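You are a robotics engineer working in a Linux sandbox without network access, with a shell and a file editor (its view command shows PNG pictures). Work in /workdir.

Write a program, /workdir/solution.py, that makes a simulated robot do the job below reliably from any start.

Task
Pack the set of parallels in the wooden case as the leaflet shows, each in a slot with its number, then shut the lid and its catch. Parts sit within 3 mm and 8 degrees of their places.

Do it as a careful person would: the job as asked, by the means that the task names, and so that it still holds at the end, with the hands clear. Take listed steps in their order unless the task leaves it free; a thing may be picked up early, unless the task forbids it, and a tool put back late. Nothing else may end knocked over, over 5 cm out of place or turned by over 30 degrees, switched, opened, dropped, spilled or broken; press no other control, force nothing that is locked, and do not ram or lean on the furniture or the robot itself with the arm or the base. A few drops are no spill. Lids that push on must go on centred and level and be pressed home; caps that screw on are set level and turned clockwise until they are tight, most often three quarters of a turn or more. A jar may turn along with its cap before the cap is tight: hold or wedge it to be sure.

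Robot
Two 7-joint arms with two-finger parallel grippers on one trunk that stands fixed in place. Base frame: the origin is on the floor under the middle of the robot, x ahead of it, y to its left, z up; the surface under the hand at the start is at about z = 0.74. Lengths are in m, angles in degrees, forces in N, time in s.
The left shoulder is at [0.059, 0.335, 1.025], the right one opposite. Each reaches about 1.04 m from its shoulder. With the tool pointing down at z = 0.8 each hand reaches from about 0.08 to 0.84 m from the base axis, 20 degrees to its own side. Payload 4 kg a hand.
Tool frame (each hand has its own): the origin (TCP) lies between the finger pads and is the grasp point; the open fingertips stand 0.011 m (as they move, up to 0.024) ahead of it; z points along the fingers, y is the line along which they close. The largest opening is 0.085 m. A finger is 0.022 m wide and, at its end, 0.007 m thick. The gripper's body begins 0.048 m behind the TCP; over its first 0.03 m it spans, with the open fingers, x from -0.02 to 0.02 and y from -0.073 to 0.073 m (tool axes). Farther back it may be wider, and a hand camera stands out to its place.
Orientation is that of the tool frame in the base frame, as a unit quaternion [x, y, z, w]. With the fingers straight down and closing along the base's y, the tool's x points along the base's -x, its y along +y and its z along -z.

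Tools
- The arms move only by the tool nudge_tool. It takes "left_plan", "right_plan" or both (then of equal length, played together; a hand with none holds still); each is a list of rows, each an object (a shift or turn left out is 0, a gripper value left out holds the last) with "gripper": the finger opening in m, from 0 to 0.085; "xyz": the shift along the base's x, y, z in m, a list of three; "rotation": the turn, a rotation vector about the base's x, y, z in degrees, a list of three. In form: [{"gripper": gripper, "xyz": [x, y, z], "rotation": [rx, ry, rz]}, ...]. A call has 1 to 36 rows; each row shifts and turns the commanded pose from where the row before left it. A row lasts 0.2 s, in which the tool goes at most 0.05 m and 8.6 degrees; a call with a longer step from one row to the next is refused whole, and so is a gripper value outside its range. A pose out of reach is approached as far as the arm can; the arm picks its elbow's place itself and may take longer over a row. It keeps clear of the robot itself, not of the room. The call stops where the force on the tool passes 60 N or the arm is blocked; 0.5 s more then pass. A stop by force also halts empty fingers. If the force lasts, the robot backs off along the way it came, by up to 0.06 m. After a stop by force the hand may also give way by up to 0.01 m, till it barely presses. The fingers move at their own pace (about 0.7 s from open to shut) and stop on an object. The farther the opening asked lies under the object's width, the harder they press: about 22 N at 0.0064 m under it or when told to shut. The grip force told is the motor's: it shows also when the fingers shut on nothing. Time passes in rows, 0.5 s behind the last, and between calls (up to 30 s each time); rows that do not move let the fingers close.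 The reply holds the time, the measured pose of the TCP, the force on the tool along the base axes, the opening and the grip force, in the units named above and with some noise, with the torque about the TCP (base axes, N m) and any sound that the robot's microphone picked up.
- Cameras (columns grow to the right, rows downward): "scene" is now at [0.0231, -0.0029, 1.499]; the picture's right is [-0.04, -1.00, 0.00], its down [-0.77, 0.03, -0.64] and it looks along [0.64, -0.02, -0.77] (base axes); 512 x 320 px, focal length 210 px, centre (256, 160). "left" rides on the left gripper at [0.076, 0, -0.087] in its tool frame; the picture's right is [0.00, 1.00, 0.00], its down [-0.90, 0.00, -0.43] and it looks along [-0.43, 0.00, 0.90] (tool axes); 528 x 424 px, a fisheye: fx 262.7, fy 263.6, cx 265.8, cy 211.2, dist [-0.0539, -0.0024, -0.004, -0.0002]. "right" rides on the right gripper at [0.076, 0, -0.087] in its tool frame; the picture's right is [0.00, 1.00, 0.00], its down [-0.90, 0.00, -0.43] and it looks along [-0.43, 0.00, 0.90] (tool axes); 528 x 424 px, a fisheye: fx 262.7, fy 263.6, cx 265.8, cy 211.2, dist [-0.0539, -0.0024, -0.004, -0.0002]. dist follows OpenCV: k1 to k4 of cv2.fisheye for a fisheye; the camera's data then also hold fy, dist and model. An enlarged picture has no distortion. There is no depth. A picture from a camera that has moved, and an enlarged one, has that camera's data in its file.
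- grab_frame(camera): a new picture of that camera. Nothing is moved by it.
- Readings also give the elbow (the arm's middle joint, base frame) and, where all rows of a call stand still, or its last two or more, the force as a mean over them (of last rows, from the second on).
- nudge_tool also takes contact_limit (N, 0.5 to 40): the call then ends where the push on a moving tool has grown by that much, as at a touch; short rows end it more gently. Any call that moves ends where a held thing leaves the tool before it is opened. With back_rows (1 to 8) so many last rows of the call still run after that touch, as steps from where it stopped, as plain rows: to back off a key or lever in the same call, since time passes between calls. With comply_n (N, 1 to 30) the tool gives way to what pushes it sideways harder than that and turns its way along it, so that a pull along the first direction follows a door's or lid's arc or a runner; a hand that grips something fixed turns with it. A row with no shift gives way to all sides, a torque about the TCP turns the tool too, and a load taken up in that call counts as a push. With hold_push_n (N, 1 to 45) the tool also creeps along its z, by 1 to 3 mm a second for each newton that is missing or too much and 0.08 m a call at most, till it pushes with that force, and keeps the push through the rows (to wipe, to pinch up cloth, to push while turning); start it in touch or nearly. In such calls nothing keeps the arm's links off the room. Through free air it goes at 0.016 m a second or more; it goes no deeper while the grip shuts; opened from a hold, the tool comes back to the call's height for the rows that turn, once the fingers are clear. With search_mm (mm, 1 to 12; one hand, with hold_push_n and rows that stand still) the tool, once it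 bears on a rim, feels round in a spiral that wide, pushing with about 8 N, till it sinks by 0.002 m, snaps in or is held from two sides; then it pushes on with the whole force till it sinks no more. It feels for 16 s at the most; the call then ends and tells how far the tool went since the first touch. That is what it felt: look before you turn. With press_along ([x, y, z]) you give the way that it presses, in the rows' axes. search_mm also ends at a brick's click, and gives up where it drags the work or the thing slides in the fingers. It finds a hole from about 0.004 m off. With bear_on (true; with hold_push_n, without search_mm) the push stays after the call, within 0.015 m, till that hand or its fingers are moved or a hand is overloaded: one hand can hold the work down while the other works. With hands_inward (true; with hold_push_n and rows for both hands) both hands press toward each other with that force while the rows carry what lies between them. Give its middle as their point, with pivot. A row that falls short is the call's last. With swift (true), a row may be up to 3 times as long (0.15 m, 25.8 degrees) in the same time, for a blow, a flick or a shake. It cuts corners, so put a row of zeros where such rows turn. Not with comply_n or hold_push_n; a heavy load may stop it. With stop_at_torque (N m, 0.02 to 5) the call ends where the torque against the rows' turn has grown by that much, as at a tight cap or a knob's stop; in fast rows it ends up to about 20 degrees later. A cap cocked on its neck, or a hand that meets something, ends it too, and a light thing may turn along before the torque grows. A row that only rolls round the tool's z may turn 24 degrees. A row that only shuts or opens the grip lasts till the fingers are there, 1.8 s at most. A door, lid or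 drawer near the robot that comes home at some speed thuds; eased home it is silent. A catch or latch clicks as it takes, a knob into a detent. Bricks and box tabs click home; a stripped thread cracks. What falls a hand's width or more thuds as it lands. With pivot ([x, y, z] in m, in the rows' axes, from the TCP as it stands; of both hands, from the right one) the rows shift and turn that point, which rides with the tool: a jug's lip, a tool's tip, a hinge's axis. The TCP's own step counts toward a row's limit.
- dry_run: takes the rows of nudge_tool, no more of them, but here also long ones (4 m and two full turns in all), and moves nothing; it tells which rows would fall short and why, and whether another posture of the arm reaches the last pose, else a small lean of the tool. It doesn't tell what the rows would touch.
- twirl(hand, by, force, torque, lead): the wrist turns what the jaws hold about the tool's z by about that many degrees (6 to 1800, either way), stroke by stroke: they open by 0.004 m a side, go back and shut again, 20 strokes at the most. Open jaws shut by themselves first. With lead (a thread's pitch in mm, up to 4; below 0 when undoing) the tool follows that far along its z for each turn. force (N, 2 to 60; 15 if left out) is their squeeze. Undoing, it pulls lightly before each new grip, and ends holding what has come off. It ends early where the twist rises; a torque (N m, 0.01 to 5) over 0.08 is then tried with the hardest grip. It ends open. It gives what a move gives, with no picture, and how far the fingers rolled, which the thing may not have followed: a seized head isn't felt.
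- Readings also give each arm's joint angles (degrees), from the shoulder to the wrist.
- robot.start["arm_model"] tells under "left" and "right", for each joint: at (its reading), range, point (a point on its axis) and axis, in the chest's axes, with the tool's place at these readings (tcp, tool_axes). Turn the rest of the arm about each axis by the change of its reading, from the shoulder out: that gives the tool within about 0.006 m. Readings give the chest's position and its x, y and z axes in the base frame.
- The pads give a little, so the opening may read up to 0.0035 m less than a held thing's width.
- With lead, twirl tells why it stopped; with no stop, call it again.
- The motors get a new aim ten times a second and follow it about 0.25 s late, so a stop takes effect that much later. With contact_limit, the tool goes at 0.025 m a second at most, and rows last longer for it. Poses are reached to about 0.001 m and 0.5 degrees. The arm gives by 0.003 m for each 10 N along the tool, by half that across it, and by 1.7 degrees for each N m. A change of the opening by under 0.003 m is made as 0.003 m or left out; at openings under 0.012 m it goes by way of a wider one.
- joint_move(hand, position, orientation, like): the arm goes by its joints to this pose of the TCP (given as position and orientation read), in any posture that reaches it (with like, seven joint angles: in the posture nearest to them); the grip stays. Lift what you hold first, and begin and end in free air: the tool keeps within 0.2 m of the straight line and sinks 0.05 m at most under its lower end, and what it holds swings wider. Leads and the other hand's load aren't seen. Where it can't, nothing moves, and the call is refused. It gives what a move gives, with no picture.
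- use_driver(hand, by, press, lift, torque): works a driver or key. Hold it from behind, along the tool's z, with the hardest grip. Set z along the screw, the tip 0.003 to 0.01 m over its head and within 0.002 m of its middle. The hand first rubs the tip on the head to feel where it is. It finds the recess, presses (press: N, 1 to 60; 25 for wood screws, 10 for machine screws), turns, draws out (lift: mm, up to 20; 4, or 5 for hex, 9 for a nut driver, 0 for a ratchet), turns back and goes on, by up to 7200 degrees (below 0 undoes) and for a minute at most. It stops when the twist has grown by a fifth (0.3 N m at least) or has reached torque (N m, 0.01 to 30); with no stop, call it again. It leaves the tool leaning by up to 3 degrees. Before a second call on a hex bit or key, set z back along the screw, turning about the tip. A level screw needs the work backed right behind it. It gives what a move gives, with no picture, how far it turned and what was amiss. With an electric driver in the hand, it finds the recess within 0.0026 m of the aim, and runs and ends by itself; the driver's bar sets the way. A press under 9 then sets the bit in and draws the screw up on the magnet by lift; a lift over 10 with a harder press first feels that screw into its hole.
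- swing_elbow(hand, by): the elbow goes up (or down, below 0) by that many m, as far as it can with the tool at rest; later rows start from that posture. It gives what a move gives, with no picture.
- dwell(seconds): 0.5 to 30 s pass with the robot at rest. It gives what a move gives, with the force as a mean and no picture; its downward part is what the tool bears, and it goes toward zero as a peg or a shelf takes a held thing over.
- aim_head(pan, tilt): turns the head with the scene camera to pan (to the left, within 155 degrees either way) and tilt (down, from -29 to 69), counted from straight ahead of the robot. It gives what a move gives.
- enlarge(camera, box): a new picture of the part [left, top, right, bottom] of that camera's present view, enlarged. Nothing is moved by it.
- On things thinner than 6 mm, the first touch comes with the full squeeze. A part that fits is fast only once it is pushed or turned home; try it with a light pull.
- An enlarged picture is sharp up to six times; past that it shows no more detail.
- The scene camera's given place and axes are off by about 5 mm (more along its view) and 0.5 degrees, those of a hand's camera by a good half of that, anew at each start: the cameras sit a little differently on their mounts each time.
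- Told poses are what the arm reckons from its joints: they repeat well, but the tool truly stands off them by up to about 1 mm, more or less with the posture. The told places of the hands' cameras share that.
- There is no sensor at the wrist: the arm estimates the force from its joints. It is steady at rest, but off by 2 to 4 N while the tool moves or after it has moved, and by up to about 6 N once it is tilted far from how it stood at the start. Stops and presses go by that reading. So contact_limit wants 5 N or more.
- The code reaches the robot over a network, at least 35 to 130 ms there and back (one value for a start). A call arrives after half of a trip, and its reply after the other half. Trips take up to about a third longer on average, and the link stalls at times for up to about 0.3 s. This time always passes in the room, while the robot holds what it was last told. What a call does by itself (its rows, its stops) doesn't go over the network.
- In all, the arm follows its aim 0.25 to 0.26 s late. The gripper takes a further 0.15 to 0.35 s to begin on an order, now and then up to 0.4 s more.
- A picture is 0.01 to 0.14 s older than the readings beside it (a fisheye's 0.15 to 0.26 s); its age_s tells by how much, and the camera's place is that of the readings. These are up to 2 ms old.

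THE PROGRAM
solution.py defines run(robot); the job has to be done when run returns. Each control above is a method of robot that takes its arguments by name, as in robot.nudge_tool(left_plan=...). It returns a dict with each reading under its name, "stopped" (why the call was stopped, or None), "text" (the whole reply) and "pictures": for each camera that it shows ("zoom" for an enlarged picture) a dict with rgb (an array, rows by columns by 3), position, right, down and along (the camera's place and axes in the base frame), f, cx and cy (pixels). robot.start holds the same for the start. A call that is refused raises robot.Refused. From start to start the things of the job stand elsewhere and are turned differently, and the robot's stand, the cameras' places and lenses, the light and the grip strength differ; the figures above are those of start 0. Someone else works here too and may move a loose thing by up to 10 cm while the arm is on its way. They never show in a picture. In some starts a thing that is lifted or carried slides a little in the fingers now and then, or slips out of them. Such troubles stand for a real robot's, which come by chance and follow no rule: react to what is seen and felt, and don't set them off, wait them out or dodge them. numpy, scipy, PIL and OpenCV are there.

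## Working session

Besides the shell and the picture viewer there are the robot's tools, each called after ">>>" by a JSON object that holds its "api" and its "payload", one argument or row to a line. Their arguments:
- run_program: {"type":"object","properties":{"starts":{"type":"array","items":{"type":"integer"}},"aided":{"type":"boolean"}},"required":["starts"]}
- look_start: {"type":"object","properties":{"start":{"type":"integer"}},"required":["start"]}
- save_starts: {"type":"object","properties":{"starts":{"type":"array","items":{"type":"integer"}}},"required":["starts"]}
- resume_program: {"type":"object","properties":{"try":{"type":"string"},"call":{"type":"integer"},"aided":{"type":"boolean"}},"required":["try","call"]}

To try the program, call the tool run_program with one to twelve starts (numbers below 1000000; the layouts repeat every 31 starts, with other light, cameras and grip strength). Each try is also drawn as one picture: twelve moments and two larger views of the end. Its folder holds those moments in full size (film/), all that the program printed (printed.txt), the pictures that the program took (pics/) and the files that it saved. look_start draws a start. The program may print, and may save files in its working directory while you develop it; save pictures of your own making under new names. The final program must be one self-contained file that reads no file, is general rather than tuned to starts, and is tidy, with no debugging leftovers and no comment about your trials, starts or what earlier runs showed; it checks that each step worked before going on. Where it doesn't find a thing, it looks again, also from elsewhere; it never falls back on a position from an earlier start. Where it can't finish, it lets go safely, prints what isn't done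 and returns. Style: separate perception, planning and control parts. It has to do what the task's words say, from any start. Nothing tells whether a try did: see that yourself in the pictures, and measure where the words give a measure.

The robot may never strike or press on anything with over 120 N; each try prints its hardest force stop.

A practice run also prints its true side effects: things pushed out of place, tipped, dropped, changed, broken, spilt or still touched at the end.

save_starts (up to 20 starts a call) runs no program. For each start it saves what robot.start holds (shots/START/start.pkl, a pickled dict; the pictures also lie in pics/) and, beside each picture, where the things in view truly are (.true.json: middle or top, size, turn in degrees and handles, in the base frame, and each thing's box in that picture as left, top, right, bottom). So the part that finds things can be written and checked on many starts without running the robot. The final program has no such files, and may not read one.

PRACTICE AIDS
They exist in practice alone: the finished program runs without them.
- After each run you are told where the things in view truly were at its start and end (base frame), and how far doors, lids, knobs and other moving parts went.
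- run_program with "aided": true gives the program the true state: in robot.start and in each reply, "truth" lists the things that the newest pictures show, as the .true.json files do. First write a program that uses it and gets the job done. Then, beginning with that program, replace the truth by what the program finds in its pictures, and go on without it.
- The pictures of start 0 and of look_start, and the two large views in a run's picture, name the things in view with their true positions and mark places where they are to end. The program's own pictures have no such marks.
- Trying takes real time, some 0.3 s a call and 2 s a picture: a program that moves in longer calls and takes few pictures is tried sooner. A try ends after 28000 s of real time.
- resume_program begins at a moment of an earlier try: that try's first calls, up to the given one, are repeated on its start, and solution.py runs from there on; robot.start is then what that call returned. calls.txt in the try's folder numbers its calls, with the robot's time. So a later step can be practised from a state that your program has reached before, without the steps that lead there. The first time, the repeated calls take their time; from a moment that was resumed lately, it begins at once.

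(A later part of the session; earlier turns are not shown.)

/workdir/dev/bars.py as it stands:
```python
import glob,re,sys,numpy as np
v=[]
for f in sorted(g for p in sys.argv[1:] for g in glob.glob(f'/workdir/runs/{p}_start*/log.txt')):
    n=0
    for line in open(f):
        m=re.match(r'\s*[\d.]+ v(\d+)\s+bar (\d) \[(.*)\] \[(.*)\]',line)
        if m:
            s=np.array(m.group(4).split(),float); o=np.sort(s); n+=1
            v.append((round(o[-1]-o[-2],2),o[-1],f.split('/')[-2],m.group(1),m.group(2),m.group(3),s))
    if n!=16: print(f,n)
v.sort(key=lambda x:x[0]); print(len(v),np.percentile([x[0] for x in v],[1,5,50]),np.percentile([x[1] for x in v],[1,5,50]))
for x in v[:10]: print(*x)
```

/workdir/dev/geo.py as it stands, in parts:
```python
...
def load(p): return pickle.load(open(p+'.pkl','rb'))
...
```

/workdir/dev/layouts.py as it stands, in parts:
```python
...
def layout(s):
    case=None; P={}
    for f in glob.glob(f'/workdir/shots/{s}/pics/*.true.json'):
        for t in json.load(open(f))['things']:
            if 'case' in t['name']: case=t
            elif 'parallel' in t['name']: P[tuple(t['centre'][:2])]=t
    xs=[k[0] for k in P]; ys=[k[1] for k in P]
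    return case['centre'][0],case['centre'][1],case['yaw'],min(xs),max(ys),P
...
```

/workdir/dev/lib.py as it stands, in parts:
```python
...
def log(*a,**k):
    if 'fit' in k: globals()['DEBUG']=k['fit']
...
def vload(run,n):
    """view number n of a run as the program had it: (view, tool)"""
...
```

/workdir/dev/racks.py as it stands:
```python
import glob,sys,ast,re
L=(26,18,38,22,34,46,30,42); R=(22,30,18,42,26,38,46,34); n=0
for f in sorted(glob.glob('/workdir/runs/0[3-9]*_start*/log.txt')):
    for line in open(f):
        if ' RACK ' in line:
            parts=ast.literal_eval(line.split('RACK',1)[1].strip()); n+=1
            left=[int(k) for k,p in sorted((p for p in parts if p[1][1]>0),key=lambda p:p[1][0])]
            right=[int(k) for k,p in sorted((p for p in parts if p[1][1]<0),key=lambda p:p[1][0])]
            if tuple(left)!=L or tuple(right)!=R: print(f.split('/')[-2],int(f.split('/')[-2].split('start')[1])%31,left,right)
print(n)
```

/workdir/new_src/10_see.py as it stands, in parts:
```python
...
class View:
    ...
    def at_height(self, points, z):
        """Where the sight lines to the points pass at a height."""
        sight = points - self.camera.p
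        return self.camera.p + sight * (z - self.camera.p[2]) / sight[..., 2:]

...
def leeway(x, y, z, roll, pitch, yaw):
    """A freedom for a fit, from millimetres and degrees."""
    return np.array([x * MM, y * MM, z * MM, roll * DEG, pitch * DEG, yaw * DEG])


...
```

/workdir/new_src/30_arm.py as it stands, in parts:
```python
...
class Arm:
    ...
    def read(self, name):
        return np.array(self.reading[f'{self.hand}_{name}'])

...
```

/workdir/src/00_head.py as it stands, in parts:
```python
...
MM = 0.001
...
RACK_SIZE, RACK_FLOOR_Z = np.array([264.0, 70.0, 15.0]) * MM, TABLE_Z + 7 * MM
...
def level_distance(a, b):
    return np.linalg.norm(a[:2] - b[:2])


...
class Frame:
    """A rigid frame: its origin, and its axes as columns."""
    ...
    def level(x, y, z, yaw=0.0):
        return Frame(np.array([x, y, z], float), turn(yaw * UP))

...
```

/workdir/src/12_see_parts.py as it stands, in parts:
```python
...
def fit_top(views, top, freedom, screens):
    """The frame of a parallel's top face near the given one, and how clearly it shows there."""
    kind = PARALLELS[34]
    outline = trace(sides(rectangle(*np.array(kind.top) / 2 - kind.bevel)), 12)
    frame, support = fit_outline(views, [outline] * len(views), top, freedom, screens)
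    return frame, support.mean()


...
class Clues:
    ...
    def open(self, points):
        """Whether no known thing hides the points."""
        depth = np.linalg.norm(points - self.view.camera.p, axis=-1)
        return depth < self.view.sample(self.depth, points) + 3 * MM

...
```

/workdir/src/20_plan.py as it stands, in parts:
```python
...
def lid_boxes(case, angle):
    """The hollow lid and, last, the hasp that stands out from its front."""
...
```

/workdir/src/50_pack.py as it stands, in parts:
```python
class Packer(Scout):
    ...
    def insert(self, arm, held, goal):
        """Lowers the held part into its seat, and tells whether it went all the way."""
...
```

```bash
cd /workdir; ls runs/046_start333 | grep -v "^v"; python3 dev/racks.py; python3 dev/bars.py 046 | head -8; grep "bar\|TAKE [23][06]\|sizes\|seated\|TROUBLE\|RACK\|FOUND\|guess\|held\|seat \[" runs/046_start333/log.txt | sed -n '/TAKE 30/,$p' | cut -c1-190 | head -70
```

```text
calls.txt
film
film.png
log.txt
pics
printed.txt
solution.py
042_start321 11 [26, 18, 38, 22, 34, 46, 30, 42] [22, 30, 18, 42, 26, 38, 34, 46]
/workdir/runs/046_start335/log.txt 17
193 [0.0092 0.04   0.1   ] [0.5892 0.616  0.69  ]
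0.0 0.6 046_start333 011 2  708. -245.  785. [0.37 0.45 0.6  0.6  0.39 0.35 0.3  0.27]
0.0 0.63 046_start333 011 2  646. -245.  785. [0.47 0.63 0.63 0.44 0.38 0.39 0.33 0.32]
0.01 0.61 046_start333 011 2  582. -245.  793. [0.61 0.6  0.43 0.4  0.4  0.38 0.37 0.37]
0.02 0.61 046_start333 011 2  519. -245.  781. [0.33 0.34 0.46 0.61 0.59 0.43 0.38 0.37]
0.03 0.7 046_start329 009 2  614. -295.  773. [0.29 0.33 0.36 0.48 0.67 0.7  0.49 0.43]
0.04 0.68 046_start328 009 2  615. -295.  773. [0.28 0.32 0.37 0.48 0.64 0.68 0.53 0.44]
 479.3 v060 TAKE 30 mm parallel right [3.1, -0.0, -0.0, 0.0, -0.0, -0.1] 0.55 cost 1.46 grip [-4.2, 0.0, 11.6]
 487.9 v061   held [(0.45, [1.1, 0.2, -0.0, -0.0, -0.0, -0.1]), (0.59, [-1.2, 0.3, -2.5, 0.0, 0.0, 0.1]), (0.53, [-2.9, 0.1, -2.8, -0.0, -1.6, -0.1])]
 490.7 v062   held [(0.69, [1.9, 0.1, 0.9, 0.0, 0.0, 0.1]), (0.67, [-1.2, 0.0, -2.2, 0.0, 0.0, 0.0]), (0.56, [-1.2, -0.0, -2.4, 0.0, 0.1, 0.0])]
 497.9 v062   seat [2.9, 0.1, 3.7, 0.2, -0.0, 0.5] [-2.  -0.6 16.9]
 504.4 v063   sizes [0.3  0.42 0.47 0.47]
 504.4 v063   seated [0.31 0.29 0.3  0.6 ]
 507.1 v064   sizes [0.5 0.5 0.5 0.5]
 507.1 v064   seated [0.45 0.65 0.4  0.64]
 507.1 v064 TROUBLE the 30 mm parallel does not sit right in its place
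 518.4 v065 TAKE 30 mm parallel left [2.7, 1.8, -0.1, 0.0, -0.0, 1.3] 0.64 cost 1.7 grip [0.0, 0.0, 3.9]
 524.3 v065 !! left stopped in row 3 (left hand): the held thing left the tool; the commanded pose is now the measured one [] False [ 30.1  64.5  11.5  38.2 -10.1  77.8 -50.3]
 525.6 v065 TROUBLE the 30 mm parallel slipped out of the fingers
 547.1 v069   guess 30 mm parallel 0.36 0.28 [0.666 0.024 0.775] [-0.07  0.45  0.89] 0.98 True
 547.1 v069   guess 30 mm parallel 0.36 0.35 [0.673 0.01  0.777] [0.08 0.59 0.8 ] 0.98 True
 547.1 v069   guess 30 mm parallel 0.35 0.28 [0.669 0.019 0.779] [-0.08 -0.07  0.99] 0.76 True
 547.1 v069   guess 30 mm parallel 0.34 0.26 [0.673 0.023 0.787] [-0.08 -0.    1.  ] 0.43 True
 547.1 v069   guess 30 mm parallel 0.29 0.33 [0.673 0.01  0.776] [-0.08 -0.59  0.8 ] 0.98 True
 547.1 v069   guess 30 mm parallel 0.27 0.17 [0.678 0.013 0.787] [-0.04 -0.1  -0.99] 0.06 True
 547.1 v069 FOUND 30 mm parallel near [0.6738 0.0205] 4 moved []
 560.1 v070 TAKE 30 mm parallel left [2.0, -1.0, -0.1, -0.0, -0.0, 0.0] 0.69 cost 2.65 grip [-32.0, 0.0, 3.9]
 567.9 v071   held [(0.45, [-2.2, 0.1, -0.0, 0.0, -0.0, 0.2]), (0.56, [-2.2, 0.0, -5.0, 0.0, 0.0, 0.5]), (0.49, [-2.7, -0.0, -6.3, 0.0, 0.9, 0.3])]
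 570.5 v072   held [(0.39, [-2.4, 0.1, -0.0, -0.0, 0.0, 0.1]), (0.57, [-2.4, -0.1, -5.3, -0.0, 0.0, 0.3]), (0.5, [-2.7, -0.1, -4.5, -0.0, -1.2, 0.3])]
 577.6 v072   seat [0.7, -0.6, 2.2, -0.3, -0.0, -0.3] [-0.1  0.4  1.4]
 582.7 v073   sizes [0.57 0.45 0.46 0.39]
 582.7 v073   seated [0.58 0.37 0.49 0.26]
 592.6 v074 TAKE 30 mm parallel right [-0.9, 0.0, -0.0, -0.0, 0.0, -0.2] 0.74 cost 1.46 grip [-4.2, 0.0, 11.6]
 601.9 v075   held [(0.53, [0.3, -0.2, -0.1, -0.0, -0.0, 0.0]), (0.51, [0.1, -0.2, -0.8, -0.0, 0.0, 0.0]), (0.4, [-0.0, -0.3, -2.2, -0.0, 1.5, 0.0])]
 604.7 v076   held [(0.69, [0.3, -0.1, -0.1, -0.0, -0.0, -0.0]), (0.63, [0.1, -0.2, -0.8, -0.0, 0.1, -0.0]), (0.56, [1.6, -0.1, 0.0, -0.0, 1.3, -0.0])]
 611.7 v076   seat [1.2, -0.0, -0.1, -0.5, -0.0, 0.1] [-5.5 -1.7 12.8]
 617.8 v077   sizes [0.74 0.57 0.56 0.38]
 617.8 v077   seated [0.67 0.31 0.41 0.44]
 627.0 v078 TAKE 26 mm parallel left [-0.2, -1.3, 0.0, -0.0, 0.0, 0.1] 0.57 cost 1.66 grip [-4.2, 0.0, 9.0]
 638.7 v079   held [(0.49, [-2.4, -0.1, 0.1, 0.0, 0.0, 0.1]), (0.38, [-0.4, -0.1, -4.8, 0.0, -0.0, 0.1]), (0.57, [-0.2, -0.1, -0.4, 0.0, 3.2, 0.1])]
 641.5 v080   held [(0.47, [-0.2, -0.1, 0.0, 0.0, -0.0, 0.0]), (0.42, [-0.5, -0.1, -4.8, 0.0, -0.0, 0.0]), (0.54, [-0.2, -0.1, 1.4, 0.0, 1.2, 0.0])]
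 648.6 v080   seat [-0.3, 0.1, 1.5, -0.5, 0.2, -0.2] [-6.7  1.9 14.1]
 655.1 v081   sizes [0.59 0.58 0.39]
 655.1 v081   seated [0.49 0.57 0.54 0.5 ]
 657.8 v082   sizes [0.58 0.58 0.58]
 657.8 v082   seated [0.53 0.5  0.51 0.51]
 664.9 v083 TAKE 26 mm parallel left [-0.7, -0.6, -0.8, -0.0, -0.0, -0.2] 0.65 cost 1.46 grip [0.0, 0.0, 11.9]
 682.9 v084   held [(0.56, [-0.2, 0.0, -0.7, 0.0, -0.0, 0.1]), (0.53, [-0.2, 0.0, -0.9, 0.0, 0.0, 0.1]), (0.42, [-0.4, 0.1, -1.2, 0.0, 0.2, 0.0])]
 685.8 v085   held [(0.69, [-0.3, -0.0, -0.9, 0.0, -0.0, 0.0]), (0.65, [-0.3, -0.0, -1.0, 0.0, 0.0, 0.0]), (0.55, [-0.4, -0.0, -1.2, 0.0, 0.2, 0.0])]
 692.8 v085   seat [0.5, -0.0, -0.8, -0.1, 0.0, -0.3] [-5.5  2.7 14. ]
 698.5 v086   sizes [0.7  0.55 0.55]
 698.5 v086   seated [0.64 0.33 0.4  0.41]
 723.5 v088   held [(0.38, [0.6, -0.0, -0.0, 0.0, 0.0, 0.0]), (0.51, [-0.3, -0.0, -3.9, 0.0, 0.0, 0.0]), (0.45, [4.1, -0.0, -2.6, 0.0, 2.6, 0.1])]
 726.2 v089   held [(0.52, [0.6, -0.0, -0.0, 0.0, 0.1, -0.0]), (0.65, [-0.4, -0.1, -4.2, -0.0, 0.0, 0.0]), (0.55, [-0.5, -0.1, -4.4, -0.0, 0.2, 0.0])]
 733.2 v089   seat [0.6, 0.0, -0.9, 0.1, 0.0, -0.2] [-5.   4.2 12.5]
 739.1 v090   sizes [0.66 0.53]
 739.1 v090   seated [0.61 0.28 0.44 0.42]
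 757.7 v092   held [(0.66, [0.0, -0.3, -0.2, -0.0, -0.0, 0.1]), (0.66, [-0.2, -0.1, -0.9, 0.0, 0.0, -0.0]), (0.52, [-0.3, -0.2, -1.9, -0.0, 1.1, 0.0])]
 760.6 v093   held [(0.7, [-0.1, -0.1, -0.2, 0.0, -0.0, -0.0]), (0.66, [-0.1, -0.1, -0.8, 0.0, 0.0, -0.0]), (0.58, [1.0, -0.1, 0.1, 0.0, 0.8, -0.1])]
 767.8 v093   seat [0.8, -0.2, -0.7, -0.1, 0.3, 0.1] [-5.  -3.7 10.9]
 774.3 v094   sizes [0.73 0.57]
 774.3 v094   seated [0.66 0.17 0.41 0.41]
 787.3 v096   held [(0.6, [-0.3, -0.0, -0.1, -0.0, -0.0, -0.1]), (0.57, [-0.4, 0.0, -0.8, -0.0, 0.1, -0.1]), (0.46, [-0.5, -0.0, -1.5, -0.0, 1.0, -0.1])]
 790.1 v097   held [(0.67, [-0.2, -0.0, 0.0, 0.0, 0.0, -0.0]), (0.62, [-0.4, -0.1, -0.8, 0.0, 0.1, -0.0]), (0.53, [-0.2, -0.0, -1.0, 0.0, 1.1, -0.0])]
 797.0 v097   seat [0.9, 0.1, -0.4, -0.0, -0.0, 0.1] [-8.3 -3.8 13.8]
 803.3 v098   sizes [0.7]
 803.3 v098   seated [0.61 0.3  0.38 0.39]
 826.5 v100   held [(0.46, [0.8, 0.0, -0.0, 0.0, 0.0, 0.1]), (0.63, [-0.3, -0.1, -4.6, 0.0, 0.0, 0.0]), (0.54, [0.6, 0.0, -3.3, 0.0, -0.2, 0.1])]
 829.1 v101   held [(0.5, [0.7, -0.1, -0.0, -0.0, -0.0, -0.0]), (0.7, [0.5, -0.1, -3.3, 0.0, 0.0, 0.0]), (0.59, [0.5, -0.1, -3.3, 0.0, -0.0, 0.0])]
 836.1 v101   seat [1.0, 0.2, -0.6, -0.0, 0.1, 0.1] [1.6 1.3 1.9]
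 841.4 v102   sizes [0.68]
 841.4 v102   seated [0.6  0.4  0.4  0.42]Traceback (most recent call last):
  File "/workdir/dev/racks.py", line 7, in <module>
    left=[int(k) for k,p in sorted((p for p in parts if p[1][1]>0),key=lambda p:p[1][0])]
          ~~~^^^
ValueError: invalid literal for int() with base 10: 'oi'
```

```bash
cd /workdir && export OMP_NUM_THREADS=1 && grep "CAL\| bar" runs/046_start333/log.txt | cut -c1-150; cat > /tmp/r4.py <<'E'
exec(open('/workdir/dev/lib.py').read())
import re
L=(26,18,38,22,34,46,30,42); R=(22,30,18,42,26,38,46,34)
sys.path.insert(0,'/workdir/dev'); from layouts import layout
res=[]
for run in sys.argv[2:]:
    ns=sorted({int(m) for m in re.findall(r'v(\d+)\s+bar',open(f'runs/{run}/log.txt').read())})[:2]
    _,_,_,x0,yl,_=layout(int(run.split('start')[1])%31)
    for n in ns:
        views=[vload(run,k)[0] for k in (n-1,n)]; b=views[0].bench
        rack=min(b.racks,key=lambda r:level_distance(r.p,views[0].camera.p))
        left=rack.p[1]>0
        for i,size in enumerate(L if left else R):
            true=np.array([x0+0.032*i,yl if left else yl-0.54,RACK_FLOOR_Z+size*MM])
            row=[]
            for v in views:
                row.append([fit_top([v],Frame.level(*v.at_height(true,true[2]+dz*MM),np.pi/2),leeway(4,0.6,0,0,0,0.7),b.lid_boxes())[1] for dz in (-8,-4,0,4,8)])
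            res.append((run,left,size,np.array(row)))
pickle.dump(res,open(sys.argv[1],'wb'))
E
(python3 /tmp/r4.py /tmp/ra.pkl $(cd runs; ls -d 046_*) & python3 /tmp/r4.py /tmp/rb.pkl $(cd runs; ls -d 044_*); wait); cat > /tmp/r5.py <<'E'
import pickle,numpy as np
np.set_printoptions(precision=2,suppress=True,linewidth=200)
res=pickle.load(open('/tmp/ra.pkl','rb'))+pickle.load(open('/tmp/rb.pkl','rb'))
m=lambda s: s[2]-np.delete(s,2).max()
one=np.array([[m(s) for s in r[3]] for r in res]); two=np.array([m(r[3].mean(axis=0)) for r in res])
print(np.percentile(one,[0,1,5,50]),np.percentile(two,[0,1,5,50]))
for k in np.argsort(two)[:8]: print(res[k][:3],res[k][3][0],res[k][3][1])
for r in res:
    if '333' in r[0] and not r[1]: print(r[:3],r[3][0],r[3][1])
E
python3 /tmp/r5.py
```

```text
  31.1 v005 CAL left [-0.6025  0.2477  1.3144] [-0.147  -0.1032 -0.0486] [ 0.6008 -0.0039  0.768 ] 27.254460361240067
  49.8 v007 CAL right [-2.2679  0.8292 -1.1969] [0.0534 0.1035 0.0679] [ 0.6005 -0.0038  0.768 ] 26.75413788801874
  60.3 v009   bar 2 [614. 295. 781.] [0.3  0.36 0.48 0.66 0.59 0.46 0.41 0.42]
  60.3 v009   bar 2 [678. 295. 777.] [0.32 0.36 0.43 0.46 0.64 0.59 0.44 0.37]
  60.3 v009   bar 2 [709. 295. 789.] [0.42 0.59 0.55 0.41 0.35 0.32 0.31 0.32]
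  60.3 v009   bar 2 [646. 295. 793.] [0.66 0.61 0.45 0.41 0.37 0.34 0.31 0.29]
  60.3 v009   bar 2 [550. 294. 785.] [0.37 0.48 0.65 0.6  0.41 0.42 0.4  0.37]
  60.3 v009   bar 2 [582. 295. 769.] [0.27 0.29 0.3  0.33 0.37 0.52 0.66 0.59]
  60.3 v009   bar 2 [486. 294. 773.] [0.32 0.37 0.42 0.43 0.47 0.65 0.58 0.43]
  60.3 v009   bar 2 [518. 294. 765.] [0.28 0.29 0.3  0.3  0.36 0.38 0.51 0.66]
  81.2 v011   bar 2 [ 708. -245.  785.] [0.37 0.45 0.6  0.6  0.39 0.35 0.3  0.27]
  81.2 v011   bar 2 [ 646. -245.  785.] [0.47 0.63 0.63 0.44 0.38 0.39 0.33 0.32]
  81.2 v011   bar 2 [ 582. -245.  793.] [0.61 0.6  0.43 0.4  0.4  0.38 0.37 0.37]
  81.2 v011   bar 2 [ 614. -245.  777.] [0.28 0.35 0.37 0.51 0.65 0.59 0.44 0.41]
  81.2 v011   bar 2 [ 519. -245.  781.] [0.33 0.34 0.46 0.61 0.59 0.43 0.38 0.37]
  81.2 v011   bar 2 [ 678. -245.  793.] [0.63 0.41 0.37 0.35 0.3  0.3  0.31 0.31]
  81.2 v011   bar 2 [ 551. -244.  769.] [0.27 0.28 0.29 0.34 0.36 0.54 0.65 0.6 ]
  81.2 v011   bar 2 [ 488. -244.  773.] [0.29 0.29 0.33 0.35 0.47 0.6  0.56 0.44]
[-0.12 -0.    0.01  0.03] [-0.01  0.    0.01  0.04]
('044_start73', np.False_, 34) [0.55 0.68 0.72 0.64 0.63] [0.51 0.49 0.51 0.61 0.61]
('044_start321', np.False_, 34) [0.55 0.65 0.71 0.62 0.59] [0.51 0.51 0.52 0.63 0.63]
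('044_start11', np.False_, 34) [0.55 0.66 0.71 0.64 0.59] [0.5  0.51 0.56 0.63 0.63]
('044_start104', np.False_, 34) [0.54 0.64 0.7  0.62 0.58] [0.49 0.5  0.54 0.62 0.61]
('046_start328', np.True_, 26) [0.49 0.56 0.62 0.62 0.57] [0.47 0.53 0.6  0.6  0.55]
('046_start328', np.True_, 18) [0.52 0.6  0.66 0.65 0.61] [0.5  0.57 0.63 0.63 0.59]
('046_start328', np.True_, 30) [0.51 0.55 0.63 0.63 0.58] [0.53 0.61 0.68 0.67 0.63]
('046_start328', np.True_, 22) [0.51 0.57 0.64 0.63 0.59] [0.51 0.58 0.64 0.64 0.59]
('046_start333', np.False_, 22) [0.49 0.55 0.62 0.61 0.54] [0.51 0.57 0.63 0.62 0.57]
('046_start333', np.False_, 30) [0.51 0.57 0.64 0.62 0.54] [0.52 0.59 0.65 0.64 0.59]
('046_start333', np.False_, 18) [0.53 0.6  0.66 0.64 0.59] [0.54 0.6  0.67 0.66 0.61]
('046_start333', np.False_, 42) [0.5  0.58 0.64 0.6  0.53] [0.52 0.57 0.66 0.64 0.57]
('046_start333', np.False_, 26) [0.51 0.56 0.64 0.62 0.57] [0.55 0.62 0.69 0.68 0.61]
('046_start333', np.False_, 38) [0.5  0.57 0.63 0.61 0.54] [0.56 0.62 0.71 0.67 0.6 ]
('046_start333', np.False_, 46) [0.51 0.56 0.64 0.62 0.54] [0.55 0.64 0.7  0.67 0.57]
('046_start333', np.False_, 34) [0.5  0.56 0.63 0.62 0.56] [0.52 0.57 0.65 0.62 0.55]
```

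```bash
cd /workdir && cat > /tmp/r6.py <<'E'
import glob,re,sys,numpy as np
np.set_printoptions(precision=1,suppress=True,linewidth=200)
L=(26,18,38,22,34,46,30,42); R=(22,30,18,42,26,38,46,34); S=np.array((46,42,38,34,30,26,22,18))
for f in sorted(glob.glob('/workdir/runs/046_start*/log.txt')):
    rows={}
    for line in open(f):
        m=re.match(r'\s*[\d.]+ v(\d+)\s+bar (\d) \[(.*)\] \[(.*)\]',line)
        if m: rows.setdefault(m[1],[]).append((np.array(m[3].split(),float),np.array(m[4].split(),float)))
    for v,r in rows.items():
        r=[x for x in r if x[1].max()>0.45]; r.sort(key=lambda x:x[0][0]); true=np.array(L if r[0][0][1]>0 else R)
        est=[]
        for p,s in r:
            k=s.argmax(); t=np.r_[s[1] if k==0 else 0,s,s[-2]]; a,b,c=t[k:k+3]
            w=np.maximum(s-(s.max()-0.15),0); est.append((w@S)/w.sum())
        e=np.array(est)-true; print(f.split('/')[-2],v,np.median(e).round(1),e-np.median(e))
E
python3 /tmp/r6.py; grep " bar" runs/046_start335/log.txt | cut -c1-120 | sed -n 8,18p
```

```text
046_start327 009 0.7 [-0.7  0.2 -0.2  0.3  0.  -0.7  0.6  0. ]
046_start327 011 0.6 [-0.4 -0.8  0.6  0.   0.6 -0.  -1.   0.2]
046_start328 009 1.4 [ 0.   0.   0.3 -0.   0.3 -0.  -1.4  0.2]
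046_start328 011 0.6 [-1.1  0.6 -0.3  0.1  0.  -0.9  0.1 -0. ]
046_start329 009 1.6 [ 0.1 -0.1  0.1 -0.2  0.2  0.  -1.6  0. ]
046_start329 011 1.3 [-1.1  0.  -0.3  0.1  0.  -1.3  0.2  0.1]
046_start330 009 0.3 [-0.3 -0.3  0.5 -0.1  0.3  0.1 -0.3  0.3]
046_start330 011 1.2 [-0.4  0.5 -0.2  0.3  0.2 -1.2  0.2 -0.7]
046_start331 009 -0.4 [ 0.1  1.  -0.3  0.6  0.1 -0.1 -0.5 -0.3]
046_start331 011 0.7 [-0.9 -0.7  0.3 -0.3  0.4  0.3 -0.7  0.4]
046_start332 009 0.1 [ 0.9  0.7  0.4  0.7 -0.4 -0.8 -1.1 -1.5]
046_start332 011 0.8 [ 0.2  0.5  0.6 -0.2  0.2 -1.1 -2.  -1.1]
046_start333 009 -1.5 [ 0.1  1.5 -0.1  0.3  0.1 -0.1 -0.1 -0.2]
046_start333 011 2.1 [ 0.6  0.   1.1 -0.   0.6 -0.1 -2.1 -0.1]
046_start334 009 -0.2 [-0.4 -0.6  0.5  0.   0.   0.   0.2  0.2]
046_start334 011 1.3 [-0.8  0.1 -0.1  0.2 -0.3 -1.3  0.2  0.1]
046_start335 009 0.1 [ 0.3 -0.1  0.1 -0.1  0.3 -0.1 -0.1  0.5]
046_start335 011 1.0 [ 0.2  0.3  0.   0.3  0.  -1.2 -1.  -1.8]
046_start336 009 -0.0 [ 0.7  0.2  0.7 -0.2  0.5 -0.4 -0.5 -0.4]
046_start336 011 0.6 [ 0.1  0.5  0.   0.6 -0.  -0.6 -0.  -0.6]
046_start337 009 0.6 [ 0.7  0.7  0.6  0.2 -0.2 -1.2 -0.7 -1.3]
046_start337 011 0.4 [-0.1 -0.1  1.   0.2  0.4 -0.1 -1.3  0.1]
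046_start338 009 0.4 [-0.2 -0.4  0.7  0.   0.4 -0.  -0.7  0.3]
046_start338 011 0.5 [ 0.1  0.5 -0.1  0.2 -0.1 -0.7  0.3 -0.5]
  58.0 v009   bar 2 [ 711. -245.  781.] [0.4  0.41 0.57 0.69 0.54 0.42 0.36 0.32]
  78.5 v011   bar 2 [612. 295. 781.] [0.33 0.39 0.55 0.65 0.5  0.41 0.39 0.4 ]
  78.5 v011   bar 2 [676. 295. 777.] [0.3  0.37 0.4  0.56 0.67 0.56 0.45 0.38]
  78.5 v011   bar 2 [708. 295. 789.] [0.5  0.62 0.55 0.45 0.35 0.32 0.29 0.31]
  78.5 v011   bar 2 [580. 296. 769.] [0.27 0.28 0.32 0.36 0.42 0.59 0.67 0.51]
  78.5 v011   bar 2 [548. 296. 785.] [0.41 0.57 0.67 0.52 0.43 0.39 0.37 0.34]
  78.5 v011   bar 2 [644. 296. 793.] [0.66 0.52 0.42 0.39 0.38 0.35 0.35 0.32]
  78.5 v011   bar 2 [484. 296. 773.] [0.29 0.32 0.36 0.43 0.56 0.63 0.49 0.44]
  78.5 v011   bar 2 [516. 296. 765.] [0.29 0.31 0.32 0.35 0.35 0.45 0.58 0.66]
  78.5 v011   bar 2 [763. 303. 765.] [0.17 0.17 0.13 0.14 0.14 0.16 0.19 0.25]
```

```bash
cd /workdir && export OMP_NUM_THREADS=1 && cat > /tmp/s2.py <<'E'
import glob,re,numpy as np,pickle
v=[]
for f in sorted(glob.glob('/workdir/runs/046_start*/log.txt')):
    top=None
    for line in open(f):
        m=re.match(r'\s*[\d.]+ v(\d+)\s+sizes \[(.*)\]',line)
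        if m: top=np.array(m.group(2).split(),float)
        m=re.match(r'\s*[\d.]+ v(\d+)\s+seated \[(.*)\]',line)
        if m and top is not None:
            s=np.array(m.group(2).split(),float)
            if s.argmax()==0: v.append((top[0],f.split('/')[-2],m.group(1),s))
            top=None
for r in pickle.load(open('/tmp/h1.pkl','rb'))+pickle.load(open('/tmp/h2.pkl','rb')):
    if r[3].argmax()==0: v.append((round(r[4][r[2],0],2),r[0],r[1],r[3]))
v.sort(key=lambda x:x[0]); print(len(v))
for x in v[:22]: print(*x)
E
python3 /tmp/s2.py
```

```text
577
0.43 042_start321 66 [0.28 0.28 0.25 0.22 0.25 0.27]
0.48 042_start321 57 [0.32 0.29 0.28 0.21 0.29 0.31]
0.5 042_start321 67 [0.37 0.32 0.3  0.08 0.32 0.33]
0.52 042_start321 141 [0.49 0.47 0.47 0.19 0.48 0.19]
0.56 042_start321 115 [0.41 0.33 0.29 0.16 0.34 0.39]
0.57 046_start333 073 [0.58 0.37 0.49 0.26]
0.58 046_start333 082 [0.53 0.5  0.51 0.51]
0.63 041_start309 41 [0.6  0.36 0.36 0.31 0.31 0.2 ]
0.65 046_start327 098 [0.55 0.28 0.37 0.46]
0.65 042_start321 165 [0.59 0.16 0.38 0.41]
0.65 041_start309 45 [0.54 0.33 0.29 0.06 0.39 0.49]
0.66 046_start333 090 [0.61 0.28 0.44 0.42]
0.66 042_start321 123 [0.6  0.26 0.48 0.2  0.46 0.19]
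0.66 042_start321 145 [0.6  0.3  0.4  0.3  0.35 0.11]
0.66 042_start321 177 [0.6  0.31 0.4  0.31]
0.66 042_start325 48 [0.6  0.27 0.47 0.18 0.48 0.2 ]
0.66 041_start305 50 [0.6  0.27 0.37 0.21 0.38 0.21]
0.66 041_start305 105 [0.58 0.29 0.27 0.4 ]
0.66 041_start311 47 [0.59 0.27 0.48 0.18 0.47 0.18]
0.67 046_start336 057 [0.6  0.26 0.37 0.22 0.38 0.21]
0.67 042_start323 50 [0.63 0.28 0.48 0.2  0.48 0.21]
0.67 041_start311 43 [0.61 0.28 0.39 0.22 0.35 0.2 ]
```

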